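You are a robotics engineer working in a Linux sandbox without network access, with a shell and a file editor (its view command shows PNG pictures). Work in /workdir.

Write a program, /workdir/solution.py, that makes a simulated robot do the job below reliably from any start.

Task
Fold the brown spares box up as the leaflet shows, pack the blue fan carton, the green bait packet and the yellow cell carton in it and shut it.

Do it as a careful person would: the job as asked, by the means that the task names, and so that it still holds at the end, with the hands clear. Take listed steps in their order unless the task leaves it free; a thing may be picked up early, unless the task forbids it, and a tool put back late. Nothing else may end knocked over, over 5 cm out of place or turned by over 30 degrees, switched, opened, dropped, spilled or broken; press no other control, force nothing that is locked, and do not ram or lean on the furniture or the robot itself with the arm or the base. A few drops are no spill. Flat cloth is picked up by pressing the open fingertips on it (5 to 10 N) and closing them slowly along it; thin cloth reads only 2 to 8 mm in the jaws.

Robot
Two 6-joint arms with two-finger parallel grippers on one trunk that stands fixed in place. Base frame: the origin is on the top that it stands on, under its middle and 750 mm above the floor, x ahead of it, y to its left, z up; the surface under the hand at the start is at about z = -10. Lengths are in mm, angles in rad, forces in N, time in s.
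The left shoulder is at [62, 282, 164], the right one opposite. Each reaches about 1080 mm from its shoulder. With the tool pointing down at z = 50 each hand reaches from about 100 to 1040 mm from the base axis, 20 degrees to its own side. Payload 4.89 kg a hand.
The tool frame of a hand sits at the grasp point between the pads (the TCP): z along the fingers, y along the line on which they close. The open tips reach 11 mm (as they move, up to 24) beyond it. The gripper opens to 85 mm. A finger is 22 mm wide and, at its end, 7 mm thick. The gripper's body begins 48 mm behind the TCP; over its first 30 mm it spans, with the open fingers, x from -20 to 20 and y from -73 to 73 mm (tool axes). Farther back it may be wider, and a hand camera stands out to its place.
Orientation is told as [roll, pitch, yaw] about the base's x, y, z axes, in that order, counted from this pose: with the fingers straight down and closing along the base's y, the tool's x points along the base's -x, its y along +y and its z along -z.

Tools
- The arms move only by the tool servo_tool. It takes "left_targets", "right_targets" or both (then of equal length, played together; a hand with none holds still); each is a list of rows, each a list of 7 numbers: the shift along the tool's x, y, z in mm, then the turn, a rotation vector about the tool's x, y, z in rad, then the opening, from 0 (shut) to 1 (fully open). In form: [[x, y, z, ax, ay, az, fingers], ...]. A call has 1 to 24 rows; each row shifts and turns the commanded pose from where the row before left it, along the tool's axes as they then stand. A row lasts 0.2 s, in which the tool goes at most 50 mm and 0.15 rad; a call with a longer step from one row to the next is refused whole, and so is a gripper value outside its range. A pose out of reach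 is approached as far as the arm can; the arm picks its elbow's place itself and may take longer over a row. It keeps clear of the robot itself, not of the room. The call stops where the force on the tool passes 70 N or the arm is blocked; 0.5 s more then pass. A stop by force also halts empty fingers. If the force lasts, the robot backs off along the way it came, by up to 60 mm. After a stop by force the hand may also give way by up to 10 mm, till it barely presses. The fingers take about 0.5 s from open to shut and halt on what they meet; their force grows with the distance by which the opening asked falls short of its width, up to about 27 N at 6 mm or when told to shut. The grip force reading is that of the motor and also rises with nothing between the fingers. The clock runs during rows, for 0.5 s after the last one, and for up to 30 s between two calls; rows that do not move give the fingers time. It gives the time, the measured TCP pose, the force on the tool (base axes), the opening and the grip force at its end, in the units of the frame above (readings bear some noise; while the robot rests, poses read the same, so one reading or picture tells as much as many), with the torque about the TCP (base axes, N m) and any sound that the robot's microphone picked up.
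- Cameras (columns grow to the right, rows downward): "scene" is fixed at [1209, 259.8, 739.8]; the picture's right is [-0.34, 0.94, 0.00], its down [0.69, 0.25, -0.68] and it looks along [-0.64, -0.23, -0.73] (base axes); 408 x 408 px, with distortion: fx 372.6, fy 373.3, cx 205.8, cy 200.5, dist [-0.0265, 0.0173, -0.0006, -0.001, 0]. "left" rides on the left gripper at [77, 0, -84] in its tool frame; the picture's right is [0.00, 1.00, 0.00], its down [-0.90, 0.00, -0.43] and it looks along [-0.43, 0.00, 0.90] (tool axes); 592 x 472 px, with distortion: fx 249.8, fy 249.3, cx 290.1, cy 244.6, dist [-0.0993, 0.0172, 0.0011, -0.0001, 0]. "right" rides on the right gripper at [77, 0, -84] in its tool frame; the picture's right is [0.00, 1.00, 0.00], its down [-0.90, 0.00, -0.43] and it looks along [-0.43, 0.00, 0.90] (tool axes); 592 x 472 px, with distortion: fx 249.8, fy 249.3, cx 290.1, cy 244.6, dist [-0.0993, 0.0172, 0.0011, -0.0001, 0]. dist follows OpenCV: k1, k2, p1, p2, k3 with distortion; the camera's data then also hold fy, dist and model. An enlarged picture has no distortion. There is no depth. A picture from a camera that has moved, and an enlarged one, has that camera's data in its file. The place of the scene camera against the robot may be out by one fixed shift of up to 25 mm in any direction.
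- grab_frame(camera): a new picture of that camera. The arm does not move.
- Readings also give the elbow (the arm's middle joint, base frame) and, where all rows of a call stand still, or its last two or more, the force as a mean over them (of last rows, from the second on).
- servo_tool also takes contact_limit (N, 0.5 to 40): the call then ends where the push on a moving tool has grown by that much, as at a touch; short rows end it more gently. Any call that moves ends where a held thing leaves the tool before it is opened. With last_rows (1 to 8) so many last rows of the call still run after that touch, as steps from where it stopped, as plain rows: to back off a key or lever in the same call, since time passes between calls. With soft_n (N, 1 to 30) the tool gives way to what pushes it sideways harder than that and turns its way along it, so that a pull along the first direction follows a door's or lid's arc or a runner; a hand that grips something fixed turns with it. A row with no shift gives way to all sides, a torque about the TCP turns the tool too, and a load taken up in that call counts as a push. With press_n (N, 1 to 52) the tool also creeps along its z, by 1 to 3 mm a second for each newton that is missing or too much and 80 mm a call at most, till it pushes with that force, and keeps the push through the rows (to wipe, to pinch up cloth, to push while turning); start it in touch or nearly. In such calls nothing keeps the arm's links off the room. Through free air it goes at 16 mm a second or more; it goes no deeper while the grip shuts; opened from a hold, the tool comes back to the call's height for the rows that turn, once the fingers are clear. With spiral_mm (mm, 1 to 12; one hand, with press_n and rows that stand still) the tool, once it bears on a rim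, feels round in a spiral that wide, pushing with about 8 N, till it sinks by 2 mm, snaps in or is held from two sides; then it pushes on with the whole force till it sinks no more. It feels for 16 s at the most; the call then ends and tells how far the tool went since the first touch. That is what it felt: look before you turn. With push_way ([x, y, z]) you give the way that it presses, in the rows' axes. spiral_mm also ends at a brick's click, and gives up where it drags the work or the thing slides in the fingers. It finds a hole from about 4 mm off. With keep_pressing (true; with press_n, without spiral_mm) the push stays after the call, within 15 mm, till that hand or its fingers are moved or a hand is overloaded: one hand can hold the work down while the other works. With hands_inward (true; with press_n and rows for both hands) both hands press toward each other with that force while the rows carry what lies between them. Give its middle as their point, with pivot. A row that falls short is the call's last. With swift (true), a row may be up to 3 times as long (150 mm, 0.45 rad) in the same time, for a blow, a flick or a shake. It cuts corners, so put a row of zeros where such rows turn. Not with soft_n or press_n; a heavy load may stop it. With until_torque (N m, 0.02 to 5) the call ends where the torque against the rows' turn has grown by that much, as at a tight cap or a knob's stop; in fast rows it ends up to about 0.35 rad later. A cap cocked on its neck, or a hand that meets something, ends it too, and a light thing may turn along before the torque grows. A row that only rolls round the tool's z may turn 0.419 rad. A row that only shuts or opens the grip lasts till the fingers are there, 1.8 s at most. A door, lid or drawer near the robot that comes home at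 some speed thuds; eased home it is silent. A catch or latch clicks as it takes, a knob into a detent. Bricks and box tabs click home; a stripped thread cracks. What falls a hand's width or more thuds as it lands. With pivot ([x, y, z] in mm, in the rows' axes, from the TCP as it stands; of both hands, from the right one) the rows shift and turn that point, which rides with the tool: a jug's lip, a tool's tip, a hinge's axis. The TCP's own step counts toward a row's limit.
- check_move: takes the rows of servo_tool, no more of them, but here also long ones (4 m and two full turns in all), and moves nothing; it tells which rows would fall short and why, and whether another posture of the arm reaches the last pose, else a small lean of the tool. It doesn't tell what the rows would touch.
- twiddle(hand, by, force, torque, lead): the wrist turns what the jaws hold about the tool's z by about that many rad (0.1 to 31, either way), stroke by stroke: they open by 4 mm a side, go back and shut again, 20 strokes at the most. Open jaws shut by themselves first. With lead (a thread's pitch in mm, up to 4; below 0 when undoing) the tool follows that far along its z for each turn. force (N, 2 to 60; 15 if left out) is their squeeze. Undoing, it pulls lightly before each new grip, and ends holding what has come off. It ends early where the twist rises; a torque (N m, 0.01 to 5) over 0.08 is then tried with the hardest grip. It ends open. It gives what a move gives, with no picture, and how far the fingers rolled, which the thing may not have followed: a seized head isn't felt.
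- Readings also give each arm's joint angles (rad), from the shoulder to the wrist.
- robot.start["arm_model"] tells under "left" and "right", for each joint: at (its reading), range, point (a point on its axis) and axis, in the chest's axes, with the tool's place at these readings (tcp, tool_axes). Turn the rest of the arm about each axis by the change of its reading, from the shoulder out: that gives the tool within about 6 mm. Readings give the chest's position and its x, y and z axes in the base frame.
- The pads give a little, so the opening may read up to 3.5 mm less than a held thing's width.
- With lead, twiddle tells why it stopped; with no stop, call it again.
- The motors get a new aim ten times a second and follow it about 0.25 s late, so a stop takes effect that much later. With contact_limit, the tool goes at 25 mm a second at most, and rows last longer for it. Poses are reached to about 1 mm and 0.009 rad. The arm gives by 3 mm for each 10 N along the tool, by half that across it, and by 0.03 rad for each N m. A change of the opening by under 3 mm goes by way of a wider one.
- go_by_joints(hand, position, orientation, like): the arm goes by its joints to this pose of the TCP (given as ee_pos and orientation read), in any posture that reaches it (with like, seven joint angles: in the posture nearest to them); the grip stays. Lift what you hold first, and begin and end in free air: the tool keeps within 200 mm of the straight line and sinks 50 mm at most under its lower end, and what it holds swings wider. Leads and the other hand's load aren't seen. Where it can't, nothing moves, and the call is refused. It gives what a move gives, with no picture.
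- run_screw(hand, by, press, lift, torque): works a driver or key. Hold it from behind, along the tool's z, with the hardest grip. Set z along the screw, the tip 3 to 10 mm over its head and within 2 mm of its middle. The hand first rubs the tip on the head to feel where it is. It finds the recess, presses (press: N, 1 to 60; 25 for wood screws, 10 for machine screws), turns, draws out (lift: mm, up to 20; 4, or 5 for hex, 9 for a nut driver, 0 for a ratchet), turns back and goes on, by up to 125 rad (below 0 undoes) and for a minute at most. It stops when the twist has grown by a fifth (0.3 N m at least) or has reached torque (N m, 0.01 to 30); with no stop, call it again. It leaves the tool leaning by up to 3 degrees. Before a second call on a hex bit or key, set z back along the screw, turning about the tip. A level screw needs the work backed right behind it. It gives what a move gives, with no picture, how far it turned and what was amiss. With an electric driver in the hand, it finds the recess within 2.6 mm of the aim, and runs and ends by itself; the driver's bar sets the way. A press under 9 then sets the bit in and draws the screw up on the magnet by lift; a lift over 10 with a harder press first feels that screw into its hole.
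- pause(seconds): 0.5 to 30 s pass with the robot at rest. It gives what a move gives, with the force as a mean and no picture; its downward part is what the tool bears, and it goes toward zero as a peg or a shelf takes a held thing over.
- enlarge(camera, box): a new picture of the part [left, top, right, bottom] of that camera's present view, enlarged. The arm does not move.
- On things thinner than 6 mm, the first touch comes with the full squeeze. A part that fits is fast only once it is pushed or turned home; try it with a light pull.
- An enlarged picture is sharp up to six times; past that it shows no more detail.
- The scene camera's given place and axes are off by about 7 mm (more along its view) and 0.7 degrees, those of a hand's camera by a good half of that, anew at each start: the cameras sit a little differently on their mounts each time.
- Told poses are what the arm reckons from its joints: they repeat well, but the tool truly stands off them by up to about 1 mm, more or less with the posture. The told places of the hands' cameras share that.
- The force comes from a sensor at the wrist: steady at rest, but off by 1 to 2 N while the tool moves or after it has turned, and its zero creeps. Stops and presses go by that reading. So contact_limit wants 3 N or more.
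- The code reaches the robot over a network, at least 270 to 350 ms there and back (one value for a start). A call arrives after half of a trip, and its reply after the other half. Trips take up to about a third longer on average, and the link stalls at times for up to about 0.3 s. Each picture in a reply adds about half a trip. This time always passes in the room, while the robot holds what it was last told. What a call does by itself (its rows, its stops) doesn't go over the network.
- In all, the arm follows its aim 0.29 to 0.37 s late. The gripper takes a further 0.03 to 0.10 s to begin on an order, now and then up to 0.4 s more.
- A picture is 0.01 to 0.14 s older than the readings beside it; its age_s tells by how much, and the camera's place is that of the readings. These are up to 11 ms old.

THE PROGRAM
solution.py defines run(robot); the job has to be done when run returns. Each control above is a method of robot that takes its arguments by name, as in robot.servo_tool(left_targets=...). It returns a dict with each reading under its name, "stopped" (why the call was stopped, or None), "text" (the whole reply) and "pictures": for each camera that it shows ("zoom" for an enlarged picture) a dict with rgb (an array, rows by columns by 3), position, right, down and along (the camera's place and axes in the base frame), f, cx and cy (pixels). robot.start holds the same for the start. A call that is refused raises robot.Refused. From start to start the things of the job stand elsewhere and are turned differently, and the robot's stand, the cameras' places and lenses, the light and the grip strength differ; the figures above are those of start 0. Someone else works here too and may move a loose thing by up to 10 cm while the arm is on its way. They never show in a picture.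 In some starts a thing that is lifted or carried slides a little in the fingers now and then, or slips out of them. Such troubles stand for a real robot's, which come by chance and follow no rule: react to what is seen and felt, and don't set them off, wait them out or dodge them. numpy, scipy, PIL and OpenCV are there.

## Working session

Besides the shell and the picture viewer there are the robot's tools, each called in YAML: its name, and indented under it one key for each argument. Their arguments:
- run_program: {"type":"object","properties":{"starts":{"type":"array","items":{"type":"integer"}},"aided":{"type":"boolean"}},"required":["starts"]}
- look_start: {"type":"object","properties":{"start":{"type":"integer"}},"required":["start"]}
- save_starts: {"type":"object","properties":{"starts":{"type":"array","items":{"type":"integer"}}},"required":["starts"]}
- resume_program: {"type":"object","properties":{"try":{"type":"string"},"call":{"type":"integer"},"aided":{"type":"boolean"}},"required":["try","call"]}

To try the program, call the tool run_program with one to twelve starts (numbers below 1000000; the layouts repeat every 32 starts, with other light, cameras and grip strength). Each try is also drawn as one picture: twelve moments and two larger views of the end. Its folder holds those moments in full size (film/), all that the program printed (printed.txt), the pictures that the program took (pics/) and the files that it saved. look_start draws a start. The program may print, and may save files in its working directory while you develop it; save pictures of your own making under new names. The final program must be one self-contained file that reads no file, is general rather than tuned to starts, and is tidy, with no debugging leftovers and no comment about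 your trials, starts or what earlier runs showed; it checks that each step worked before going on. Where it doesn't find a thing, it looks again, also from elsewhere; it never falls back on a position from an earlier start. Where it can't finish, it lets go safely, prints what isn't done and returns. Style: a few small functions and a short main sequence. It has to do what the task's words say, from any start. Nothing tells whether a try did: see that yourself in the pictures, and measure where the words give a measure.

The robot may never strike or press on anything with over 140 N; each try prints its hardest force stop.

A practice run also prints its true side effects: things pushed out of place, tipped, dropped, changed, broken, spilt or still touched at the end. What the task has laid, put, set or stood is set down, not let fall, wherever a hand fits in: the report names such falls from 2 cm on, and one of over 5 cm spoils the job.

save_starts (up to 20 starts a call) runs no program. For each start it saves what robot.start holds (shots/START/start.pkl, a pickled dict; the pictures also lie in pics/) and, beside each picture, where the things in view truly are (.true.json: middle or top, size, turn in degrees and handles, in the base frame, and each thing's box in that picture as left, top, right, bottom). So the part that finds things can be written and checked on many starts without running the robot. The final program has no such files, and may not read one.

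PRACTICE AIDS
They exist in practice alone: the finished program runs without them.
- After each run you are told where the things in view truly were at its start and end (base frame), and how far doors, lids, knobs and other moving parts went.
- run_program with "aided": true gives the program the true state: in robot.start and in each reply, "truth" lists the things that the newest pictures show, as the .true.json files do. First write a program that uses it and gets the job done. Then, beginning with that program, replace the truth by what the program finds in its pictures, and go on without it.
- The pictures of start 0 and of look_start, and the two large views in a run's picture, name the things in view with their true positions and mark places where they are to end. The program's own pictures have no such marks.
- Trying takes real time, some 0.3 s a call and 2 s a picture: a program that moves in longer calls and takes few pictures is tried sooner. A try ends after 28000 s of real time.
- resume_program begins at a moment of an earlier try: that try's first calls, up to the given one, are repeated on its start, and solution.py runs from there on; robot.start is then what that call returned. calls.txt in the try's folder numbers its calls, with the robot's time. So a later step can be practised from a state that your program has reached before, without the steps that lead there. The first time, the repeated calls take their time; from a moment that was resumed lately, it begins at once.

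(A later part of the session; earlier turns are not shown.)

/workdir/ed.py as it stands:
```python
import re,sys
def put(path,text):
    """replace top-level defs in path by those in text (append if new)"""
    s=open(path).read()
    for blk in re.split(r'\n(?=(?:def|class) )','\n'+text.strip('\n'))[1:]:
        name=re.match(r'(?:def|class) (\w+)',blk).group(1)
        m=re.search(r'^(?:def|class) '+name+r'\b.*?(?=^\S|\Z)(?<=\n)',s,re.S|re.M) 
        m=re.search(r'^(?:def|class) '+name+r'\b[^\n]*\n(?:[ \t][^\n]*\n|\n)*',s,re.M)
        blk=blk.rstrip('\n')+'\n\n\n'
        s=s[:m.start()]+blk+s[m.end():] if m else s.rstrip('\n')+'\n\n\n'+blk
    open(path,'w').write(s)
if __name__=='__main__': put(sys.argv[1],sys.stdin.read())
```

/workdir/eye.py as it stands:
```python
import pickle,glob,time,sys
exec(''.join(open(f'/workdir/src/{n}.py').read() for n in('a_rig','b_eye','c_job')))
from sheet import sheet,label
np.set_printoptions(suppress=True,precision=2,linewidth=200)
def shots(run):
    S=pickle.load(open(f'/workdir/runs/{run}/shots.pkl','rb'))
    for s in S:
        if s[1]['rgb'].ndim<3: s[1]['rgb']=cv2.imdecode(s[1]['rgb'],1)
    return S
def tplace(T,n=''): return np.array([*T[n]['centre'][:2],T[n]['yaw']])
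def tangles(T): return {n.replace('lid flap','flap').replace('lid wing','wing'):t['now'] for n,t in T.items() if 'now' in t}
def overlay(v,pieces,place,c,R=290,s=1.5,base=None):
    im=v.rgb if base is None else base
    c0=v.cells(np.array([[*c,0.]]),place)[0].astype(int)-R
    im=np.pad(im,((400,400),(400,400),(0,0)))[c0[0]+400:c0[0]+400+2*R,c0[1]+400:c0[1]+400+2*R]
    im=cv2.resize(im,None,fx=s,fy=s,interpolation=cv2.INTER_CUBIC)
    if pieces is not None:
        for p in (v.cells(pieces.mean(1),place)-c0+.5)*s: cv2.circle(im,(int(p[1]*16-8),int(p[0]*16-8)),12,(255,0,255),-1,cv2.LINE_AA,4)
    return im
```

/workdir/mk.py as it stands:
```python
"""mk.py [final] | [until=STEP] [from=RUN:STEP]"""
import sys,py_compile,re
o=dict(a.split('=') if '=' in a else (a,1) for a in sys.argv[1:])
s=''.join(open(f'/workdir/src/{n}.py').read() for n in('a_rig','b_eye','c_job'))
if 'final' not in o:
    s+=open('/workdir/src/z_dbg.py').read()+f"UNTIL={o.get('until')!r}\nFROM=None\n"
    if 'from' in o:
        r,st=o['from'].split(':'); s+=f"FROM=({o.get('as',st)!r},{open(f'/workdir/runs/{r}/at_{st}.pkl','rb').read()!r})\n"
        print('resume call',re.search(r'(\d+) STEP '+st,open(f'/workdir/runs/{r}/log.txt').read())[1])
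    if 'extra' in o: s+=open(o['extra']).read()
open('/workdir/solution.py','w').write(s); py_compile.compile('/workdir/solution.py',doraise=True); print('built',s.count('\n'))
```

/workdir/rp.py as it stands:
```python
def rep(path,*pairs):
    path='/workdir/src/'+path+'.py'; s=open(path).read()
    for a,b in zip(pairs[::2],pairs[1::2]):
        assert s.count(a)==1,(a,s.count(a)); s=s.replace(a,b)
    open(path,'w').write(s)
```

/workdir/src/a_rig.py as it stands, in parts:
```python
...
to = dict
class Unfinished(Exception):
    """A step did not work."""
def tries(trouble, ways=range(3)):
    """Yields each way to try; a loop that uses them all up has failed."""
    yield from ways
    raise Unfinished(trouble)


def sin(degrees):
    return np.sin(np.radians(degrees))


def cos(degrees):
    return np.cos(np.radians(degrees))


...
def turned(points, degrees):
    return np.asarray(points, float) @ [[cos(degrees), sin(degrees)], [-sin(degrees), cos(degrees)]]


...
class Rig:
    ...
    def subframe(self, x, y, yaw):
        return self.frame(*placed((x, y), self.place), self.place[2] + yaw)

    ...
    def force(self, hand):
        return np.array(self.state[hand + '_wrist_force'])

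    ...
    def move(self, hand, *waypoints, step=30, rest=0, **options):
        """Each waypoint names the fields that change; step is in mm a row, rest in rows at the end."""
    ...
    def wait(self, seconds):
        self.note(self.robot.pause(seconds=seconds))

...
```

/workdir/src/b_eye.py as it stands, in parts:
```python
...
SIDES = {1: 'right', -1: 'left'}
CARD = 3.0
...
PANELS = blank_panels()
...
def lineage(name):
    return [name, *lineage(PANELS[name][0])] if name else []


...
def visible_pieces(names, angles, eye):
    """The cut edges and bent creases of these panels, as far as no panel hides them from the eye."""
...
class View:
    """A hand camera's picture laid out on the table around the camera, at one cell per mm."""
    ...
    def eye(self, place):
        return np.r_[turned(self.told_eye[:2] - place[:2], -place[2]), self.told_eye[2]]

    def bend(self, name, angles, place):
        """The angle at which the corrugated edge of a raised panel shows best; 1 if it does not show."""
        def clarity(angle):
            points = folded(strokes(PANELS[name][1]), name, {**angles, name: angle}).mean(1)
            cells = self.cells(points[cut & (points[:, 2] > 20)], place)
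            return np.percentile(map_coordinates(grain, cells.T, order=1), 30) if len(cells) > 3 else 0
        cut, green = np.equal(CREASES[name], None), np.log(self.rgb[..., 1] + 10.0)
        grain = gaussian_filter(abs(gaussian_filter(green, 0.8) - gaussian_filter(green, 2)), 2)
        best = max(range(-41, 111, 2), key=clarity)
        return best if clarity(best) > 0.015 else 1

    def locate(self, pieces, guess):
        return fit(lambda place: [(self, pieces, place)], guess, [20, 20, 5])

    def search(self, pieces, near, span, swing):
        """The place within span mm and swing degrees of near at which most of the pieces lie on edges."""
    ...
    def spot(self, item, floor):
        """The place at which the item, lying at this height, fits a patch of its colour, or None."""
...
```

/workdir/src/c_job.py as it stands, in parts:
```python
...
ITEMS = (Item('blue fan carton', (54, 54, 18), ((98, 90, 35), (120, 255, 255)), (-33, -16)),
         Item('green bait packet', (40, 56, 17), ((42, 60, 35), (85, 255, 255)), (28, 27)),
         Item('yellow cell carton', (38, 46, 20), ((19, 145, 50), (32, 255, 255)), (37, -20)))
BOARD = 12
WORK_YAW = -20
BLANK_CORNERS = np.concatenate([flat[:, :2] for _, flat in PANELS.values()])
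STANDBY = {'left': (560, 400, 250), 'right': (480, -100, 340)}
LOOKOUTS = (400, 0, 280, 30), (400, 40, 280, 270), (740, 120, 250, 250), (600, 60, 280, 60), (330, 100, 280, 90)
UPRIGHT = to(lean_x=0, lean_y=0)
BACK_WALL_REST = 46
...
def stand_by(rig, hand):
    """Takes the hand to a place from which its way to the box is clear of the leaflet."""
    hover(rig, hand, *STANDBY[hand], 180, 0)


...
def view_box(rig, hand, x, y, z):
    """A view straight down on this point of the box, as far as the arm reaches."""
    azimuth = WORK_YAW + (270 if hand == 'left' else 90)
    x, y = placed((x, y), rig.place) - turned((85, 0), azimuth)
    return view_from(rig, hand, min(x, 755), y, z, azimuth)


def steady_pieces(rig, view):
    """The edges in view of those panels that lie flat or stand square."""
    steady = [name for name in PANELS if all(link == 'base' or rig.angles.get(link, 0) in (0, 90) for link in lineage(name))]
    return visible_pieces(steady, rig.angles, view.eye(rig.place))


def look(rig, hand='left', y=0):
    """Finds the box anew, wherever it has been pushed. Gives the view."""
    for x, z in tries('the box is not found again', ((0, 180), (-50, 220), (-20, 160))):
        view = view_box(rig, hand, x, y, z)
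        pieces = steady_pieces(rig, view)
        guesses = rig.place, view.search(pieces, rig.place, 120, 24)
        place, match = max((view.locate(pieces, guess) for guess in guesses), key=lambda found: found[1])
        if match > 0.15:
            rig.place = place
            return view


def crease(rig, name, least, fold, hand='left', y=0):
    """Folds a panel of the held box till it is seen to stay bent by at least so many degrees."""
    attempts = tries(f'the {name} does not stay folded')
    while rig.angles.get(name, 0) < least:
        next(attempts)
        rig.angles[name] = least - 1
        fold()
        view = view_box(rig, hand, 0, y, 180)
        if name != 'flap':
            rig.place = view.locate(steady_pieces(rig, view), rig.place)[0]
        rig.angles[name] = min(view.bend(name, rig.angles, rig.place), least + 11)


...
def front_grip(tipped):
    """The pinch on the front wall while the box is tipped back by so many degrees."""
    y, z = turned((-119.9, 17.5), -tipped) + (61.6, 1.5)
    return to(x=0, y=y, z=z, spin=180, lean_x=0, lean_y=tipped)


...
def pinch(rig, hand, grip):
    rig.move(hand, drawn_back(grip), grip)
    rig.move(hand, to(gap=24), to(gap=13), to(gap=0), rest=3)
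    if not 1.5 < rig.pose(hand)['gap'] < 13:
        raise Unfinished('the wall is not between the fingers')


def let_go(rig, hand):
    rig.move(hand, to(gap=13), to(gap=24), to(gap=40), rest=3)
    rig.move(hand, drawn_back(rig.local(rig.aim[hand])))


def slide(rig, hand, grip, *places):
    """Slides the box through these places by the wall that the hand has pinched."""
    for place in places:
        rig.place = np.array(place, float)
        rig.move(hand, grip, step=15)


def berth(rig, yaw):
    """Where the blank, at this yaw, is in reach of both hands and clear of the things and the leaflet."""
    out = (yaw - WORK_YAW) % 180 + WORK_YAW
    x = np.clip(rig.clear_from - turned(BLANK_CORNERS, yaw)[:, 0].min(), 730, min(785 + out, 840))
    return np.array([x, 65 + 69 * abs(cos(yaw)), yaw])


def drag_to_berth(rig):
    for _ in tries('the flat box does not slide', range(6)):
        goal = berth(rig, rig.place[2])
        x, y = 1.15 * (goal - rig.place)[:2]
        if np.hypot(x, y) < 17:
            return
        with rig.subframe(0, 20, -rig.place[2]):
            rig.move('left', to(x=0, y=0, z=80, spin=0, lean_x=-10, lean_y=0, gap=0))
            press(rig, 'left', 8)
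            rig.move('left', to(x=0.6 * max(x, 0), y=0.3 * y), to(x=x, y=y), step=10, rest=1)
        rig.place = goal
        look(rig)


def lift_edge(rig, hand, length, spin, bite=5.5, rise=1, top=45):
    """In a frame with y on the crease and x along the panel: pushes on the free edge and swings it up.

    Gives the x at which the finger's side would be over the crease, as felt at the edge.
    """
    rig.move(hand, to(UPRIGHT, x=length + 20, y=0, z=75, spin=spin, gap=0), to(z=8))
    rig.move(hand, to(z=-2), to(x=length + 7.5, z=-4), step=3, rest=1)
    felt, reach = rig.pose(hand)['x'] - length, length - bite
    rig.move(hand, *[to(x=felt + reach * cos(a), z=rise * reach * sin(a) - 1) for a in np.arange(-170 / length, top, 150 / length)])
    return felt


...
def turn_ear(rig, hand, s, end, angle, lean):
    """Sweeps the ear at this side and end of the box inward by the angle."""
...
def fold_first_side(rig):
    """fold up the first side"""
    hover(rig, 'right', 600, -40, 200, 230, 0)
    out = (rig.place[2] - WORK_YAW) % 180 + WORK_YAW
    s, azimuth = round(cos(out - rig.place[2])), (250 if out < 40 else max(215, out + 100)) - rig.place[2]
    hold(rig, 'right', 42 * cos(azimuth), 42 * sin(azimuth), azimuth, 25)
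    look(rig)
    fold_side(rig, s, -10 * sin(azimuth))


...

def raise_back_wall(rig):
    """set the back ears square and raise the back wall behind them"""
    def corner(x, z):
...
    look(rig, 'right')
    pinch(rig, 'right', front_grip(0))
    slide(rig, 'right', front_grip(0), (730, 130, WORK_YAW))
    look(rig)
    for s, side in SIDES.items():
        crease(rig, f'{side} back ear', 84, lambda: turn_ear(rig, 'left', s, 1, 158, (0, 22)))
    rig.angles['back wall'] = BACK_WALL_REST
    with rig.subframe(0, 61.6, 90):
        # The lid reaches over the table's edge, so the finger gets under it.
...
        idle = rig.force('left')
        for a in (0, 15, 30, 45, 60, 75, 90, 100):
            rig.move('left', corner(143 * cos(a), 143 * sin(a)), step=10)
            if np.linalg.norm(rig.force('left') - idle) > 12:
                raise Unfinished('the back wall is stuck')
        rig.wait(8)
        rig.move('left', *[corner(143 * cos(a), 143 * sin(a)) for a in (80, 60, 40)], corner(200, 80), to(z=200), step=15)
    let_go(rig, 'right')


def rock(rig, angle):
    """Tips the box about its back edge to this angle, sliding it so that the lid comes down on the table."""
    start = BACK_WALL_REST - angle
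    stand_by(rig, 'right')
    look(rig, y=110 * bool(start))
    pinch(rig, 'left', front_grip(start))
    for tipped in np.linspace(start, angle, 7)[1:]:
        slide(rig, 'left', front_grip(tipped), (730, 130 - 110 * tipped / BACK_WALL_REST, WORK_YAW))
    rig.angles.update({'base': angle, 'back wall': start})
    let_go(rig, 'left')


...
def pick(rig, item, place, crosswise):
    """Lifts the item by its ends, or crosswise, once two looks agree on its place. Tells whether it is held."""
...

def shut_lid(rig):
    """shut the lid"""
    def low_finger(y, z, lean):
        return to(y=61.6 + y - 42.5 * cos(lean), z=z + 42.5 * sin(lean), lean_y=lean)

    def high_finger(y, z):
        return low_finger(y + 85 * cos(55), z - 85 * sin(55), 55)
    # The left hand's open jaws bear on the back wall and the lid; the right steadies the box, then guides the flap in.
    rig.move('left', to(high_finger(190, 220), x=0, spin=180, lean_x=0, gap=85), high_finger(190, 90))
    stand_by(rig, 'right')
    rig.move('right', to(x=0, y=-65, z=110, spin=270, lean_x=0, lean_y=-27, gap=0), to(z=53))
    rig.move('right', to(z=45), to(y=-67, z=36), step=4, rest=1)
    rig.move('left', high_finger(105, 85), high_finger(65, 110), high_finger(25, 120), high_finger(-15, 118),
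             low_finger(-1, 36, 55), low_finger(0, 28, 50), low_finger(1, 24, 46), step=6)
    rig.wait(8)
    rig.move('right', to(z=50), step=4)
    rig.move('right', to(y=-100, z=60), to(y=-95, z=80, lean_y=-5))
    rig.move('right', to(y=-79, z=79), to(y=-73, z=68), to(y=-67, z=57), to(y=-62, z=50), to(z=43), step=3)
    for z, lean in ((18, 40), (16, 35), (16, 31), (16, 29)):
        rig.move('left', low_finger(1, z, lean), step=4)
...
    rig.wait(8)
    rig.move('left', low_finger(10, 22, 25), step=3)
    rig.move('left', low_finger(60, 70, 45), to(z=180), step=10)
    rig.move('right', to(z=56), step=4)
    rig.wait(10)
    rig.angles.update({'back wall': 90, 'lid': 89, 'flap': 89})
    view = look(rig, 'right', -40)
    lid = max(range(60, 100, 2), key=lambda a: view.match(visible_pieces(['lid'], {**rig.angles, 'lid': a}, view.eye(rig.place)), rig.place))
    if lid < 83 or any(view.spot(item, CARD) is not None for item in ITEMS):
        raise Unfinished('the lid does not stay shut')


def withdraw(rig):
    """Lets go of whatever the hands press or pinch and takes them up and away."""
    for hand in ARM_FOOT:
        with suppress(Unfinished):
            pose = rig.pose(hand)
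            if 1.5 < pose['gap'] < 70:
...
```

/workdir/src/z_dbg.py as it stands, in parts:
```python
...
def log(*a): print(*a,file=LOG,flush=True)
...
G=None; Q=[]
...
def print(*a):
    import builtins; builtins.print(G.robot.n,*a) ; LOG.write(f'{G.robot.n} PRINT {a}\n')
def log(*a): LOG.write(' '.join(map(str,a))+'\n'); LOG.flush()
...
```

```bash
cd /workdir && python ed.py src/c_job.py <<'E'
def look(rig, hand='left', y=0, shapes=({},)):
    """Finds the box anew, wherever it has been pushed and whichever of these shapes it has. Gives the view."""
    for x, z in tries('the box is not found again', ((0, 180), (-50, 220), (-20, 160))):
        view, fits = view_box(rig, hand, x, y, z), []
        for angles in ({**rig.angles, **shape} for shape in shapes):
            pieces = view.steady_pieces(angles, rig.place)
            fits += [(*view.locate(pieces, guess), angles) for guess in (rig.place, view.search(pieces, rig.place, 120, 24))]
        place, match, angles = max(fits, key=lambda found: found[1])
        if match > 0.15:
            rig.place, rig.angles = place, angles
            return view

def berth(rig, yaw):
    """Where the blank, at this yaw, is in reach of both hands and clear of the things and the leaflet."""
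    farthest = np.interp(outward(yaw), (-20, 10, 45), (765, 785, 840))
    x = np.clip(rig.clear_from - turned(BLANK_CORNERS, yaw)[:, 0].min(), HOME[0], farthest)
    return np.array([x, 65 + 69 * abs(cos(yaw)), yaw])

def raise_back_wall(rig):
    """set the back ears square and raise the back wall behind them"""
    look(rig, 'right')
    pinch(rig, 'right', front_grip(0))
    slide(rig, 'right', front_grip(0), HOME)
    look(rig)
    for s, side in SIDES.items():
        crease(rig, f'{side} back ear', 84, lambda: turn_ear(rig, 'left', s, 1, 158, (0, 22)))
    rig.angles['back wall'] = BACK_WALL_REST
    swing_lid_up(rig)
    let_go(rig, 'right')
    if look(rig, 'right', 40).slope('back wall', ['left wing', 'right wing', 'flap'], rig.angles, rig.place) < 38:
        raise Unfinished('the back wall does not stay up')

def rock(rig, goal):
    """Tips the box about its back edge to this angle, sliding it so that the lid comes down on the table."""
    stand_by(rig, 'right')
    for _ in tries('the box does not stay as it is put'):
        look(rig, y=70, shapes=[{'base': angle, 'back wall': BACK_WALL_REST - angle} for angle in (0, BACK_WALL_REST)])
        start = rig.angles['base']
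        if start == goal and np.linalg.norm(rig.place - rocked_place(goal)) < 12:
            return
        pinch(rig, 'left', front_grip(start))
        for angle in np.linspace(start, goal, 7)[1:]:
            slide(rig, 'left', front_grip(angle), rocked_place(angle))
        let_go(rig, 'left')

def shut_lid(rig):
    """shut the lid"""
    bend_lid_over(rig)
    tuck_flap_in(rig)
    rig.angles.update({'back wall': 90, 'lid': 89, 'flap': 89})
    view = look(rig, 'right', -40)
    if view.slope('lid', ['lid'], rig.angles, rig.place) < 83 or any(view.spot(item, CARD) is not None for item in ITEMS):
        raise Unfinished('the lid does not stay shut')
E
python - <<'E'
from rp import rep
s=open('src/c_job.py').read()
a=s.index('def steady_pieces'); b=s.index('def look(')
open('src/c_job.py','w').write(s[:a]+s[b:])
rep('c_job',"view.locate(steady_pieces(rig, view), rig.place)","view.locate(view.steady_pieces(rig.angles, rig.place), rig.place)",
"WORK_YAW = -20\n","WORK_YAW = -20\nHOME = np.array([730, 130, WORK_YAW])\n",
"def berth(",'''def outward(yaw):
    """The azimuth of that side of the blank which is turned away from the right arm."""
    return (yaw - WORK_YAW) % 180 + WORK_YAW


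def berth(''',"    out = (rig.place[2] - WORK_YAW) % 180 + WORK_YAW\n","    out = outward(rig.place[2])\n",
"if np.hypot(x, y) < 17:","if np.hypot(x, y) < 15:",
"""to(UPRIGHT, x=length + 20, y=0, z=75, spin=spin, gap=0), to(z=8))
    rig.move(hand, to(z=-2), to(x=length + 7.5, z=-4)""","""to(x=length + 20, y=0, z=75, spin=spin, lean_x=-5, lean_y=0, gap=0), to(z=8, lean_x=-2))
    rig.move(hand, to(z=-2), to(UPRIGHT, x=length + 7.5, z=-4)""",
"def raise_back_wall(",'''def swing_lid_up(rig):
    """Gets a finger under the lid, which reaches over the table's edge, and swings it up with the back wall."""
    def corner(x, z):
        return to(x=x + 5.5, z=z - 9.5)
    with rig.subframe(0, 61.6, 90):
        rig.move('left', to(corner(215, 70), y=0, spin=0, lean_x=60, lean_y=0, gap=0), corner(212, -15), corner(190, -48), corner(143, -48))
        idle = rig.force('left')
        for a in (0, 15, 30, 45, 60, 75, 90, 100):
            rig.move('left', corner(143 * cos(a), 143 * sin(a)), step=10)
            if np.linalg.norm(rig.force('left') - idle) > 12:
                raise Unfinished('the back wall is stuck')
        rig.wait(8)
        rig.move('left', *[corner(143 * cos(a), 143 * sin(a)) for a in (80, 60, 40)], corner(200, 80), to(z=200), step=15)


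def raise_back_wall(''',
"def rock(",'''def rocked_place(angle):
    return HOME - [0, 110 * angle / BACK_WALL_REST, 0]


def rock(''',
"def shut_lid(",'''def low_finger(y, z, lean):
    """The waypoint with the lower of the open fingertips so far behind and above the box's back edge."""
    return to(y=61.6 + y - 42.5 * cos(lean), z=z + 42.5 * sin(lean), lean_y=lean)


def high_finger(y, z):
    return low_finger(y + 85 * cos(55), z - 85 * sin(55), 55)


def bend_lid_over(rig):
    """The left hand's open jaws bear on the lid and the back wall while the right hand steadies the front wall."""
    rig.move('left', to(high_finger(190, 220), x=0, spin=180, lean_x=0, gap=85), high_finger(190, 90))
    stand_by(rig, 'right')
    rig.move('right', to(x=0, y=-65, z=110, spin=270, lean_x=0, lean_y=-27, gap=0), to(z=53))
    rig.move('right', to(z=45), to(y=-67, z=36), step=4, rest=1)
    rig.move('left', high_finger(105, 85), high_finger(65, 110), high_finger(25, 120), high_finger(-15, 118),
             low_finger(-1, 36, 55), low_finger(0, 28, 50), low_finger(1, 24, 46), step=6)
    rig.wait(8)
    rig.move('right', to(z=50), step=4)


def tuck_flap_in(rig):
    """The right hand guides the flap behind the front wall as the left lowers the lid, then presses the lid flush."""
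    rig.move('right', to(y=-100, z=60), to(y=-95, z=80, lean_y=-5))
    rig.move('right', to(y=-79, z=79), to(y=-73, z=68), to(y=-67, z=57), to(y=-62, z=50), to(z=43), step=3)
    for z, lean in ((18, 40), (16, 35), (16, 31), (16, 29)):
        rig.move('left', low_finger(1, z, lean), step=4)
    rig.move('right', to(z=50), to(y=-66, z=60), to(z=82), to(y=-55.5), to(z=42), step=4)
    rig.wait(8)
    rig.move('left', low_finger(10, 22, 25), step=3)
    rig.move('left', low_finger(60, 70, 45), to(z=180), step=10)
    rig.move('right', to(z=56), step=4)
    rig.wait(10)


def shut_lid(''')
rep('b_eye',"    def bend(self,",'''    def steady_pieces(self, angles, place):
        """The edges in view of those panels that lie flat or stand square."""
        steady = [name for name in PANELS if all(link == 'base' or angles.get(link, 0) in (0, 90) for link in lineage(name))]
        return visible_pieces(steady, angles, self.eye(place))

    def slope(self, name, outlined, angles, place):
        """The angle of a panel at which the outlined ones, which swing with it, show best."""
        return max(range(0, 100, 2), key=lambda a: self.match(visible_pieces(outlined, {**angles, name: a}, self.eye(place)), place))

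    def bend(self,''')
E
cat > t13.py <<'E'
from eye import *
def one(run):
    tag,p,T,t=shots(run)[-1]; v=View(p,p['mount']); A=p['angles']; pl=v.locate(v.steady_pieces(A,p['place']),p['place'])[0]
    m={a:v.match(visible_pieces(['lid'],{**A,'lid':a},v.eye(pl)),pl) for a in range(0,100,2)}
    lo=max(range(0,83,2),key=m.get); hi=max(range(84,100,2),key=m.get)
    return f'{hi}:{m[hi]*100:.0f}/{lo}:{m[lo]*100:.0f}'
from multiprocessing import Pool
print(*Pool(2).map(one,[d[5:] for a in sys.argv[1:] for d in sorted(glob.glob(f'runs/{a}*'))]))
E
OMP_NUM_THREADS=1 python t13.py 058 061; grep -A22 "STEP shut_lid" runs/061_start42/log.txt | cut -c1-130 | sed 's/ blu=.*//'
```

```text
94:22/82:21 98:25/78:20 98:21/78:18 98:25/78:18 94:24/82:21 98:24/78:18 96:28/78:22 98:25/78:17 90:30/80:21 90:28/32:18 98:17/82:16 96:25/78:18 92:30/78:22 92:31/80:22 96:24/82:20 92:26/82:20 90:32/82:21 96:26/78:18 98:27/78:19 98:25/78:17 96:22/78:18 98:21/78:17 96:25/82:17 96:25/78:18
292 STEP shut_lid 866 1331
293 shut_lid l(0.2 276.5 55.1) g85 F3
294 hover r(480.2 -99.8 339.7) g85 F2
295 shut_lid r(-0.2 -65.6 52.0) g0 F3
296 shut_lid r(0.3 -66.0 46.0) g0 F23
298 shut_lid l(-0.2 34.5 55.2) g85 F2 bw=91 l=54 yel=(762,98,3,-110,0)
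300 shut_lid r(0.1 -67.9 49.0) g0 F3
301 shut_lid r(0.2 -95.8 79.5) g0 F2
302 shut_lid r(0.3 -61.6 47.8) g0 F13 lf=95
303 shut_lid l(0.2 31.9 47.4) g85 F2 l=64 lf=105
304 shut_lid l(0.5 29.5 42.0) g85 F1 l=72 lf=108
305 shut_lid l(0.3 27.5 40.2) g85 F2 l=77
306 shut_lid l(0.5 27.2 38.7) g85 F2 rbe=90 bw=86 l=83 lf=101
308 shut_lid r(0.1 -54.7 48.8) g0 F16 wt=86 lbe=89 l=92 lf=87 box=(732,122,-20,0)
310 shut_lid l(0.1 33.1 40.4) g85 F3
311 shut_lid l(-0.0 92.6 180.4) g85 F3
312 shut_lid r(-0.2 -55.3 55.3) g0 F2
315 hover r(690.7 12.6 179.2) g85 F3
316 LOOK 41 [731.7 122.9 -20.1] err [-0.3  0.9 -0.1] q 0.23 0.29
316 SPOT blu None
316 SPOT gre None
316 SPOT yel None
316 PRINT ('The box is folded, packed and shut.',)
```

```bash
cd /workdir && python ed.py src/c_job.py <<'E'
def shut_lid(rig):
    """shut the lid"""
    bend_lid_over(rig)
    tuck_flap_in(rig)
    rig.angles.update({'back wall': 90, 'lid': 89, 'flap': 89})
    above, aside = look(rig, 'right', -40), view_box(rig, 'right', -170, -40, 180)
    if any(above.spot(item, CARD) is not None for item in ITEMS) or aside.slope('lid', ['lid'], rig.angles, rig.place) < 83:
        raise Unfinished('the lid does not stay shut')
E
python - <<'E'
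from rp import rep
rep('z_dbg',"View.bend,View.spot=bend,spot","""_slope=View.slope
def slope(v,name,*a):
    r=_slope(v,name,*a); log(G.robot.n,'SLOPE',name,r,'true',G.robot.T.get(name,{}).get('now')); return r
View.bend,View.spot,View.slope=bend,spot,slope""")
E
cat > x.py <<'E'
_pack=pack_items; _lay=lay_out
SETS={-84:[(0,-112,0),(1,-33,-16),(2,-81,10),(1,-70,30)],
      29:[(1,-5,-10),(0,-20,-94),(0,-66,-10),(2,0,-58)],
      -122:[(2,-104,20),(2,-55,0),(0,-90,0),(1,0,-48)],
      -81:[(1,-10,30),(0,-30,-70),(2,-75,-58),(1,-60,60)],
      124:[(2,0,-5),(0,-76,20),(1,-88,-20),(0,-40,-52)]}
def lay_out(rig):
    """lay out"""
    global SET; y=rig.robot.T['']['yaw']; SET=SETS[min(SETS,key=lambda k:abs(k-y))]; _lay(rig)
def pack_items(rig):
    """pack"""
    _pack(rig)
    while SET:
        k,x,y=SET.pop(0); item=ITEMS[k]; log(rig.robot.n,'CASE',k,x,y)
        pick(rig,item,look(rig,y=-70).spot(item,CARD),False)
        rig.move('left',to(x=x,y=y,spin=90)); rig.move('left',to(gap=70),rest=4); rig.move('left',to(z=80))
        log(rig.robot.n,'DROPPED'); _pack(rig); log(rig.robot.n,'MENDED')
E
python mk.py extra=x.py
```

```text
built 968
```

run_program:
  starts: [16,40,85,45,64]
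  aided: true

```text
start 16: the program ran to its end; ended at 1171 s after 403 calls; force stops 0; side effects: spare fan was dropped, not set down; blue fan carton was let fall 5 cm into its place; picture: runs/062_start16/film.png
truly, at the start (base frame, mm): brown spares box middle [631.0, -118.0, -8.0], turned -84.0 degrees; blue fan carton middle [278.0, -32.0, 11.0], turned -76.0 degrees; brown spares box inside top [633.0, -118.0, -7.0], turned -84.0 degrees; green bait packet middle [359.0, -7.0, 11.0], turned -73.0 degrees; yellow cell carton middle [440.0, 18.0, 12.0], turned -69.0 degrees; box leaflet middle [740.0, -359.0, 123.0], turned -169.0 degrees; brown spares box right front ear middle [556.0, -231.0, -8.0], turned to -0.0 degrees (shut 90.0, open 0.0); brown spares box right side middle [643.0, -222.0, -8.0], turned to -0.0 degrees (shut 90.0, open 0.0); brown spares box left side middle [620.0, -15.0, -8.0], turned to -0.0 degrees (shut 90.0, open 0.0); brown spares box left back ear middle [703.0, -6.0, -8.0], turned to 0.0 degrees (shut 90.0, open 0.0); brown spares box left front ear middle [534.0, -24.0, -8.0], turned to -0.0 degrees (shut 90.0, open 0.0); brown spares box front wall middle [548.0, -127.0, -8.0], turned to -0.0 degrees (shut 90.0, open 0.0); brown spares box right back ear middle [726.0, -212.0, -8.0], turned to 0.0 degrees (shut 90.0, open 0.0); brown spares box wall top middle [522.0, -130.0, -8.0], turned to -0.0 degrees (shut 90.0, open 0.0); brown spares box inner wall middle [497.0, -133.0, -8.0], turned to 0.0 degrees (shut 90.0, open 0.0); brown spares box left lid wing middle [786.0, -7.0, -8.0], turned to 0.0 degrees (shut 90.0, open 0.0)
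truly, at the end (base frame, mm): brown spares box middle [982.0, -21.0, -8.0], turned -21.0 degrees; blue fan carton middle [871.0, 17.0, -1.0], turned -112.0 degrees; brown spares box inside top [982.0, -19.0, -7.0], turned -21.0 degrees; green bait packet middle [1015.0, -3.0, 2.0], turned -112.0 degrees; yellow cell carton middle [1007.0, -50.0, 3.0], turned -112.0 degrees; narrow parts board middle [359.0, -7.0, -4.0], turned -73.0 degrees; box leaflet middle [740.0, -359.0, 123.0], turned -169.0 degrees
truly, parts that move: brown spares box right front ear turns from 90 (shut) to 0 (open) degrees: -0 at the start, -32.6 to 137.5 on the way, 89.6 at the end; brown spares box right side turns from 90 (shut) to 0 (open) degrees: -0 at the start, -0 to 147.7 on the way, 89.6 at the end; brown spares box left side turns from 90 (shut) to 0 (open) degrees: -0 at the start, -0 to 152 on the way, 89.4 at the end; brown spares box left back ear turns from 90 (shut) to 0 (open) degrees: 0 at the start, -49.9 to 155.3 on the way, 89.9 at the end; brown spares box left front ear turns from 90 (shut) to 0 (open) degrees: -0 at the start, -49.9 to 134.9 on the way, 89.6 at the end; brown spares box front wall turns from 90 (shut) to 0 (open) degrees: -0 at the start, -0.1 to 90.5 on the way, 89.4 at the end; brown spares box right back ear turns from 90 (shut) to 0 (open) degrees: 0 at the start, -32.6 to 160.5 on the way, 93.1 at the end; brown spares box wall top turns from 90 (shut) to 0 (open) degrees: -0 at the start, -0 to 98.5 on the way, 86.2 at the end
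382 Could not pack: a move fell short: out of reach.
399 Could not pack: a move fell short: out of reach.
403 Not done: pack; shut the lid

start 40: the program ran to its end; ended at 1090 s after 365 calls; force stops 0; side effects: green bait packet was let fall 3 cm into its place; picture: runs/062_start40/film.png
truly, at the start (base frame, mm): brown spares box middle [839.0, -50.0, -8.0], turned 29.0 degrees; blue fan carton middle [384.0, 54.0, 11.0], turned -89.0 degrees; brown spares box inside top [838.0, -49.0, -7.0], turned 29.0 degrees; green bait packet middle [468.0, 60.0, 11.0], turned -86.0 degrees; yellow cell carton middle [553.0, 66.0, 12.0], turned -83.0 degrees; brown spares box lid flap middle [722.0, 157.0, -8.0], turned to 0.0 degrees (shut 90.0, open 0.0); brown spares box left back ear middle [707.0, -28.0, -8.0], turned to 0.0 degrees (shut 90.0, open 0.0); brown spares box left side middle [748.0, -101.0, -8.0], turned to -0.0 degrees (shut 90.0, open 0.0); box leaflet middle [781.0, -366.0, 123.0], turned -162.0 degrees; narrow parts board middle [468.0, 60.0, -4.0], turned -86.0 degrees; brown spares box left lid wing middle [676.0, 49.0, -8.0], turned to 0.0 degrees (shut 90.0, open 0.0); brown spares box left front ear middle [790.0, -177.0, -8.0], turned to -0.0 degrees (shut 90.0, open 0.0); brown spares box lid middle [759.0, 92.0, -8.0], turned to -0.0 degrees (shut 90.0, open 0.0); brown spares box right lid wing middle [839.0, 140.0, -8.0], turned to 0.0 degrees (shut 90.0, open 0.0); brown spares box back wall middle [797.0, 23.0, -8.0], turned to -0.0 degrees (shut 90.0, open 0.0)
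truly, at the end (base frame, mm): brown spares box middle [730.0, 130.0, -8.0], turned -20.0 degrees; blue fan carton middle [691.0, 127.0, 2.0], turned -110.0 degrees; brown spares box inside top [731.0, 131.0, -7.0], turned -20.0 degrees; green bait packet middle [722.0, 123.0, 21.0], turned -116.0 degrees; yellow cell carton middle [758.0, 98.0, 3.0], turned -110.0 degrees; brown spares box left lid wing middle [702.0, 275.0, 74.0], turned to 97.7 degrees (shut 90.0, open 0.0); brown spares box lid flap middle [789.0, 295.0, 117.0], turned to 54.6 degrees (shut 90.0, open 0.0); brown spares box lid middle [776.0, 258.0, 61.0], turned to -0.2 degrees (shut 90.0, open 0.0); brown spares box left back ear middle [697.0, 203.0, 14.0], turned to 90.9 degrees (shut 90.0, open 0.0); brown spares box left side middle [653.0, 157.0, 14.0], turned to 89.9 degrees (shut 90.0, open 0.0); brown spares box back wall middle [756.0, 203.0, 7.0], turned to 42.9 degrees (shut 90.0, open 0.0); brown spares box right lid wing middle [844.0, 224.0, 74.0], turned to 96.4 degrees (shut 90.0, open 0.0); narrow parts board middle [468.0, 60.0, -4.0], turned -86.0 degrees; brown spares box right back ear middle [802.0, 165.0, 14.0], turned to 90.9 degrees (shut 90.0, open 0.0); brown spares box wall top middle [710.0, 75.0, 37.0], turned to 86.1 degrees (shut 90.0, open 0.0); brown spares box inner wall middle [712.0, 78.0, 15.0], turned to 93.0 degrees (shut 90.0, open 0.0)
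truly, parts that move: brown spares box lid flap turns from 90 (shut) to 0 (open) degrees: 0 at the start, 0 to 102 on the way, 54.6 at the end; brown spares box left back ear turns from 90 (shut) to 0 (open) degrees: 0 at the start, -49 to 157 on the way, 90.9 at the end; brown spares box left side turns from 90 (shut) to 0 (open) degrees: -0 at the start, -0 to 151.7 on the way, 89.9 at the end; brown spares box left lid wing turns from 90 (shut) to 0 (open) degrees: 0 at the start, 0 to 163.9 on the way, 97.7 at the end; brown spares box left front ear turns from 90 (shut) to 0 (open) degrees: -0 at the start, -49.1 to 135.8 on the way, 89.6 at the end; brown spares box lid turns from 90 (shut) to 0 (open) degrees: -0 at the start, -0.4 to 12.5 on the way, -0.2 at the end; brown spares box right lid wing turns from 90 (shut) to 0 (open) degrees: 0 at the start, 0 to 161.7 on the way, 96.4 at the end; brown spares box back wall turns from 90 (shut) to 0 (open) degrees: -0 at the start, -0.2 to 46.5 on the way, 42.9 at the end
341 Could not pack: the blue fan carton is not found.
361 Could not pack: the blue fan carton is not found.
365 Not done: pack; shut the lid

start 85: the program ran to its end; ended at 1152 s after 410 calls; force stops 0; side effects: yellow cell carton was let fall 3 cm into its place; picture: runs/062_start85/film.png
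truly, at the start (base frame, mm): brown spares box middle [775.0, 29.0, -8.0], turned -122.0 degrees; blue fan carton middle [555.0, 61.0, 11.0], turned 88.0 degrees; brown spares box inside top [776.0, 28.0, -7.0], turned -122.0 degrees; green bait packet middle [470.0, 59.0, 11.0], turned 92.0 degrees; yellow cell carton middle [385.0, 56.0, 12.0], turned 95.0 degrees; box leaflet middle [654.0, -268.0, 123.0], turned 179.0 degrees; brown spares box right side middle [720.0, -60.0, -8.0], turned to -0.0 degrees (shut 90.0, open 0.0); brown spares box right front ear middle [646.0, -14.0, -8.0], turned to -0.0 degrees (shut 90.0, open 0.0); brown spares box right back ear middle [791.0, -104.0, -8.0], turned to 0.0 degrees (shut 90.0, open 0.0); brown spares box right lid wing middle [866.0, -138.0, -8.0], turned to 0.0 degrees (shut 90.0, open 0.0); brown spares box left front ear middle [755.0, 163.0, -8.0], turned to -0.0 degrees (shut 90.0, open 0.0); narrow parts board middle [470.0, 59.0, -4.0], turned 92.0 degrees; brown spares box front wall middle [703.0, 73.0, -8.0], turned to -0.0 degrees (shut 90.0, open 0.0); brown spares box inner wall middle [659.0, 100.0, -8.0], turned to 0.0 degrees (shut 90.0, open 0.0); brown spares box wall top middle [681.0, 87.0, -8.0], turned to -0.0 degrees (shut 90.0, open 0.0); brown spares box back wall middle [846.0, -15.0, -8.0], turned to -0.0 degrees (shut 90.0, open 0.0)
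truly, at the end (base frame, mm): brown spares box middle [731.0, 129.0, -8.0], turned -20.0 degrees; blue fan carton middle [693.0, 128.0, 2.0], turned 70.0 degrees; brown spares box inside top [732.0, 131.0, -7.0], turned -20.0 degrees; green bait packet middle [768.0, 147.0, 2.0], turned 71.0 degrees; yellow cell carton middle [681.0, 148.0, 21.0], turned 69.0 degrees; brown spares box left lid wing middle [703.0, 273.0, 75.0], turned to 98.0 degrees (shut 90.0, open 0.0); brown spares box lid flap middle [790.0, 293.0, 118.0], turned to 54.4 degrees (shut 90.0, open 0.0); brown spares box lid middle [777.0, 257.0, 62.0], turned to -0.1 degrees (shut 90.0, open 0.0); brown spares box left back ear middle [698.0, 203.0, 14.0], turned to 89.9 degrees (shut 90.0, open 0.0); brown spares box left side middle [654.0, 157.0, 14.0], turned to 89.8 degrees (shut 90.0, open 0.0); box leaflet middle [654.0, -268.0, 123.0], turned 179.0 degrees; brown spares box back wall middle [757.0, 203.0, 7.0], turned to 43.6 degrees (shut 90.0, open 0.0); brown spares box right lid wing middle [844.0, 222.0, 75.0], turned to 97.2 degrees (shut 90.0, open 0.0); narrow parts board middle [470.0, 59.0, -4.0], turned 92.0 degrees; brown spares box right back ear middle [803.0, 164.0, 14.0], turned to 92.1 degrees (shut 90.0, open 0.0); brown spares box wall top middle [711.0, 74.0, 37.0], turned to 88.1 degrees (shut 90.0, open 0.0)
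truly, parts that move: brown spares box right side turns from 90 (shut) to 0 (open) degrees: -0 at the start, -0 to 147.1 on the way, 89.7 at the end; brown spares box right front ear turns from 90 (shut) to 0 (open) degrees: -0 at the start, -29.8 to 136.5 on the way, 89.6 at the end; brown spares box right back ear turns from 90 (shut) to 0 (open) degrees: 0 at the start, -29.8 to 159.1 on the way, 92.1 at the end; brown spares box right lid wing turns from 90 (shut) to 0 (open) degrees: 0 at the start, 0 to 163.1 on the way, 97.2 at the end; brown spares box left front ear turns from 90 (shut) to 0 (open) degrees: -0 at the start, -32.6 to 136 on the way, 89.6 at the end; brown spares box front wall turns from 90 (shut) to 0 (open) degrees: -0 at the start, -0.1 to 90.7 on the way, 89.3 at the end; brown spares box inner wall turns from 90 (shut) to 0 (open) degrees: 0 at the start, 0 to 108.9 on the way, 90.9 at the end; brown spares box wall top turns from 90 (shut) to 0 (open) degrees: -0 at the start, -0 to 98 on the way, 88.1 at the end
341 Could not pack: the yellow cell carton is not found.
406 Could not pack: the blue fan carton is not found.
410 Not done: pack; shut the lid

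start 45: the program ran to its end; ended at 1125 s after 388 calls; force stops 0; side effects: blue fan carton was let fall 3 cm into its place; picture: runs/062_start45/film.png
truly, at the start (base frame, mm): brown spares box middle [740.0, 63.0, -8.0], turned -81.0 degrees; blue fan carton middle [395.0, -109.0, 11.0], turned -108.0 degrees; brown spares box inside top [741.0, 63.0, -7.0], turned -81.0 degrees; green bait packet middle [477.0, -130.0, 11.0], turned -104.0 degrees; yellow cell carton middle [560.0, -151.0, 12.0], turned -101.0 degrees; box leaflet middle [695.0, -344.0, 123.0], turned 177.0 degrees; brown spares box left side middle [723.0, 166.0, -8.0], turned to -0.0 degrees (shut 90.0, open 0.0); brown spares box left front ear middle [637.0, 152.0, -8.0], turned to -0.0 degrees (shut 90.0, open 0.0); brown spares box left back ear middle [806.0, 179.0, -8.0], turned to 0.0 degrees (shut 90.0, open 0.0); brown spares box front wall middle [657.0, 49.0, -8.0], turned to -0.0 degrees (shut 90.0, open 0.0); brown spares box wall top middle [631.0, 45.0, -8.0], turned to -0.0 degrees (shut 90.0, open 0.0); brown spares box inner wall middle [606.0, 41.0, -8.0], turned to 0.0 degrees (shut 90.0, open 0.0); narrow parts board middle [477.0, -130.0, -4.0], turned -104.0 degrees; brown spares box back wall middle [823.0, 76.0, -8.0], turned to -0.0 degrees (shut 90.0, open 0.0); brown spares box left lid wing middle [889.0, 182.0, -8.0], turned to 0.0 degrees (shut 90.0, open 0.0); brown spares box lid middle [901.0, 89.0, -8.0], turned to -0.0 degrees (shut 90.0, open 0.0)
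truly, at the end (base frame, mm): brown spares box middle [731.0, 130.0, -8.0], turned -20.0 degrees; blue fan carton middle [680.0, 66.0, 17.0], turned 70.0 degrees; brown spares box inside top [731.0, 132.0, -7.0], turned -20.0 degrees; green bait packet middle [765.0, 147.0, 2.0], turned -110.0 degrees; yellow cell carton middle [759.0, 101.0, 3.0], turned -112.0 degrees; brown spares box left lid wing middle [704.0, 274.0, 75.0], turned to 98.4 degrees (shut 90.0, open 0.0); brown spares box lid flap middle [790.0, 293.0, 118.0], turned to 55.0 degrees (shut 90.0, open 0.0); brown spares box lid middle [777.0, 257.0, 61.0], turned to -0.2 degrees (shut 90.0, open 0.0); brown spares box left back ear middle [698.0, 205.0, 14.0], turned to 87.9 degrees (shut 90.0, open 0.0); narrow parts board middle [477.0, -130.0, -4.0], turned -104.0 degrees; brown spares box left side middle [654.0, 158.0, 14.0], turned to 89.8 degrees (shut 90.0, open 0.0); brown spares box back wall middle [757.0, 204.0, 7.0], turned to 43.5 degrees (shut 90.0, open 0.0); brown spares box right lid wing middle [844.0, 223.0, 75.0], turned to 97.8 degrees (shut 90.0, open 0.0); brown spares box right back ear middle [803.0, 165.0, 14.0], turned to 91.0 degrees (shut 90.0, open 0.0); brown spares box wall top middle [711.0, 75.0, 37.0], turned to 85.1 degrees (shut 90.0, open 0.0); box leaflet middle [695.0, -344.0, 123.0], turned 177.0 degrees
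truly, parts that move: brown spares box left side turns from 90 (shut) to 0 (open) degrees: -0 at the start, -0 to 151.2 on the way, 89.8 at the end; brown spares box left front ear turns from 90 (shut) to 0 (open) degrees: -0 at the start, -46.9 to 134.4 on the way, 89.6 at the end; brown spares box left back ear turns from 90 (shut) to 0 (open) degrees: 0 at the start, -46.9 to 157.7 on the way, 87.9 at the end; brown spares box front wall turns from 90 (shut) to 0 (open) degrees: -0 at the start, -0 to 90.5 on the way, 89.4 at the end; brown spares box wall top turns from 90 (shut) to 0 (open) degrees: -0 at the start, -0 to 98.4 on the way, 85.1 at the end; brown spares box inner wall turns from 90 (shut) to 0 (open) degrees: 0 at the start, 0 to 109 on the way, 94 at the end; brown spares box back wall turns from 90 (shut) to 0 (open) degrees: -0 at the start, -0.5 to 46.6 on the way, 43.5 at the end; brown spares box left lid wing turns from 90 (shut) to 0 (open) degrees: 0 at the start, 0 to 165 on the way, 98.4 at the end
364 Could not pack: the blue fan carton is not found.
384 Could not pack: the blue fan carton is not found.
388 Not done: pack; shut the lid

start 64: the program ran to its end; ended at 1036 s after 353 calls; force stops 0; side effects: yellow cell carton was let fall 3 cm into its place; picture: runs/062_start64/film.png
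truly, at the start (base frame, mm): brown spares box middle [769.0, 53.0, -8.0], turned 124.0 degrees; blue fan carton middle [430.0, -56.0, 11.0], turned 11.0 degrees; brown spares box inside top [767.0, 52.0, -7.0], turned 124.0 degrees; green bait packet middle [409.0, 27.0, 11.0], turned 14.0 degrees; yellow cell carton middle [389.0, 109.0, 12.0], turned 17.0 degrees; box leaflet middle [647.0, -333.0, 123.0], turned 177.0 degrees; brown spares box lid flap middle [571.0, -79.0, -8.0], turned to 0.0 degrees (shut 90.0, open 0.0); brown spares box right side middle [711.0, 140.0, -8.0], turned to -0.0 degrees (shut 90.0, open 0.0); brown spares box right back ear middle [641.0, 93.0, -8.0], turned to 0.0 degrees (shut 90.0, open 0.0); brown spares box left lid wing middle [683.0, -117.0, -8.0], turned to 0.0 degrees (shut 90.0, open 0.0); brown spares box right front ear middle [783.0, 188.0, -8.0], turned to -0.0 degrees (shut 90.0, open 0.0); brown spares box lid middle [633.0, -38.0, -8.0], turned to -0.0 degrees (shut 90.0, open 0.0); brown spares box right lid wing middle [579.0, 38.0, -8.0], turned to 0.0 degrees (shut 90.0, open 0.0); brown spares box left back ear middle [757.0, -80.0, -8.0], turned to 0.0 degrees (shut 90.0, open 0.0); brown spares box back wall middle [699.0, 6.0, -8.0], turned to -0.0 degrees (shut 90.0, open 0.0); brown spares box front wall middle [839.0, 100.0, -8.0], turned to -0.0 degrees (shut 90.0, open 0.0)
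truly, at the end (base frame, mm): brown spares box middle [730.0, 129.0, -8.0], turned -20.0 degrees; blue fan carton middle [693.0, 125.0, 2.0], turned -19.0 degrees; brown spares box inside top [731.0, 130.0, -7.0], turned -20.0 degrees; green bait packet middle [767.0, 147.0, 2.0], turned -109.0 degrees; yellow cell carton middle [728.0, 125.0, 21.0], turned -109.0 degrees; brown spares box left lid wing middle [703.0, 272.0, 75.0], turned to 98.3 degrees (shut 90.0, open 0.0); brown spares box lid flap middle [789.0, 292.0, 119.0], turned to 54.4 degrees (shut 90.0, open 0.0); brown spares box lid middle [776.0, 256.0, 62.0], turned to -0.1 degrees (shut 90.0, open 0.0); brown spares box left back ear middle [697.0, 202.0, 14.0], turned to 90.9 degrees (shut 90.0, open 0.0); brown spares box left side middle [654.0, 156.0, 14.0], turned to 89.8 degrees (shut 90.0, open 0.0); brown spares box back wall middle [757.0, 202.0, 7.0], turned to 43.8 degrees (shut 90.0, open 0.0); narrow parts board middle [409.0, 27.0, -4.0], turned 14.0 degrees; brown spares box right lid wing middle [843.0, 222.0, 76.0], turned to 97.7 degrees (shut 90.0, open 0.0); box leaflet middle [647.0, -333.0, 123.0], turned 177.0 degrees; brown spares box right back ear middle [803.0, 164.0, 14.0], turned to 91.6 degrees (shut 90.0, open 0.0); brown spares box wall top middle [711.0, 74.0, 37.0], turned to 82.5 degrees (shut 90.0, open 0.0)
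truly, parts that move: brown spares box lid flap turns from 90 (shut) to 0 (open) degrees: 0 at the start, 0 to 101.6 on the way, 54.4 at the end; brown spares box right side turns from 90 (shut) to 0 (open) degrees: -0 at the start, -0 to 152.5 on the way, 89.8 at the end; brown spares box right back ear turns from 90 (shut) to 0 (open) degrees: 0 at the start, -51.9 to 158.4 on the way, 91.6 at the end; brown spares box left lid wing turns from 90 (shut) to 0 (open) degrees: 0 at the start, 0 to 164.8 on the way, 98.3 at the end; brown spares box right front ear turns from 90 (shut) to 0 (open) degrees: -0 at the start, -51.9 to 134.9 on the way, 89.6 at the end; brown spares box lid turns from 90 (shut) to 0 (open) degrees: -0 at the start, -0.5 to 12.6 on the way, -0.1 at the end; brown spares box right lid wing turns from 90 (shut) to 0 (open) degrees: 0 at the start, 0 to 163.8 on the way, 97.7 at the end; brown spares box left back ear turns from 90 (shut) to 0 (open) degrees: 0 at the start, -50.2 to 156.7 on the way, 90.9 at the end
329 Could not pack: the blue fan carton is not found.
349 Could not pack: the blue fan carton is not found.
353 Not done: pack; shut the lid
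```

```bash
cd /workdir; mkdir -p old/v62; cp src/*.py old/v62; grep -h SLOPE runs/062*/log.txt | tr '\n' ';'; echo; for r in 049_start16 051_start45 057_start16 062_start16; do echo $r; grep -n -i -B1 -A2 "left hand): the held" runs/$r/log.txt | cut -c1-150 | head -8; done; sed -n '/CASE/,$p' runs/062_start16/log.txt | grep -v 'SPOT\|hover\|  !' | sed -n '9,26p' | cut -c1-130
```

```text
183 SLOPE back wall 48 true 46.3;192 SLOPE back wall 48 true 46.5;181 SLOPE back wall 48 true 46.4;182 SLOPE back wall 48 true 45.9;194 SLOPE back wall 48 true 46.5;
049_start16
104-250 item l(-0.3 0.0 19.8) g46 F(-0 1 -3)  | 725 124 -8 -19 0
105:  ! 252 ['stopped in row 14 (left hand): the held thing left the tool; the commanded pose is now the measured one']
106-256 down l(33.2 -19.6 9.4) g36 F(0 1 -3)  | 725 124 -8 -19 0
107-257 open l(32.9 -19.6 9.9) g51 F(0 1 -3)  | 725 124 -8 -19 0
051_start45
245-266 pick l(-62.0 -324.0 61.9) g46 F2 yel=(561,-152,58,-101,0)
246:  ! 267 ['stopped in row 9 (left hand): the held thing left the tool; the commanded pose is now the measured one']
247-268 set_down l(37.4 -21.4 60.1) g36 F1 yel=(613,-45,0,79,180)
248-270 hover l(734.5 142.9 180.3) g85 F8
057_start16
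062_start16
313 pack_items l(-112.3 -0.3 59.9) g70 F0 blu=(623,166,-1,-109,0)
314 pack_items l(-112.3 -0.1 80.0) g70 F1
314 DROPPED
318 LOOK 47 [729.7 128.8 -20.7] err [ 0.7 -0.2 -0.7] q 0.28 0.28
326 pick l(-0.6 0.1 51.7) g64 F1
327 lower l(-110.5 2.1 2.5) g65 F5
328 pick l(-0.2 -0.3 7.1) g64 F1
329 pick l(-111.7 -2.9 8.9) g56 F2 box=(726,129,-20,1) blu=(623,165,1,-110,0) gre=(761,148,3,-110,1) yel=(754,100,4,-110,1)
330 pick l(-111.8 -2.7 61.6) g56 F1 blu=(623,166,54,-110,0) gre=(761,148,55,-110,1) yel=(754,100,56,-110,1)
331 set_down l(-33.0 -16.4 61.1) g56 F1 box=(795,89,-21,1) blu=(692,125,54,-111,0) gre=(830,108,54,-110,1) yel=(823,60,55,-110,1)
332 lower l(-32.5 -16.3 6.4) g56 F1 blu=(692,125,-1,-111,0) gre=(830,107,2,-110,0) yel=(823,60,3,-110,0)
333 set_down l(-32.6 -16.0 4.8) g58 F1
334 set_down l(-32.5 -16.3 58.0) g58 F1
337 LOOK 51 [800.1  87.8 -21.4] err [ 4.1 -1.2 -0.4] q 0.07 0.25
343 pick l(0.1 -0.3 51.5) g64 F0
344 lower l(-112.3 0.8 2.8) g64 F1
345 pick l(0.7 -0.6 7.1) g64 F0
346 pick l(-113.8 -4.4 9.1) g56 F1 blu=(691,125,2,-111,0) gre=(830,106,4,-110,1) yel=(822,58,5,-111,1)
```

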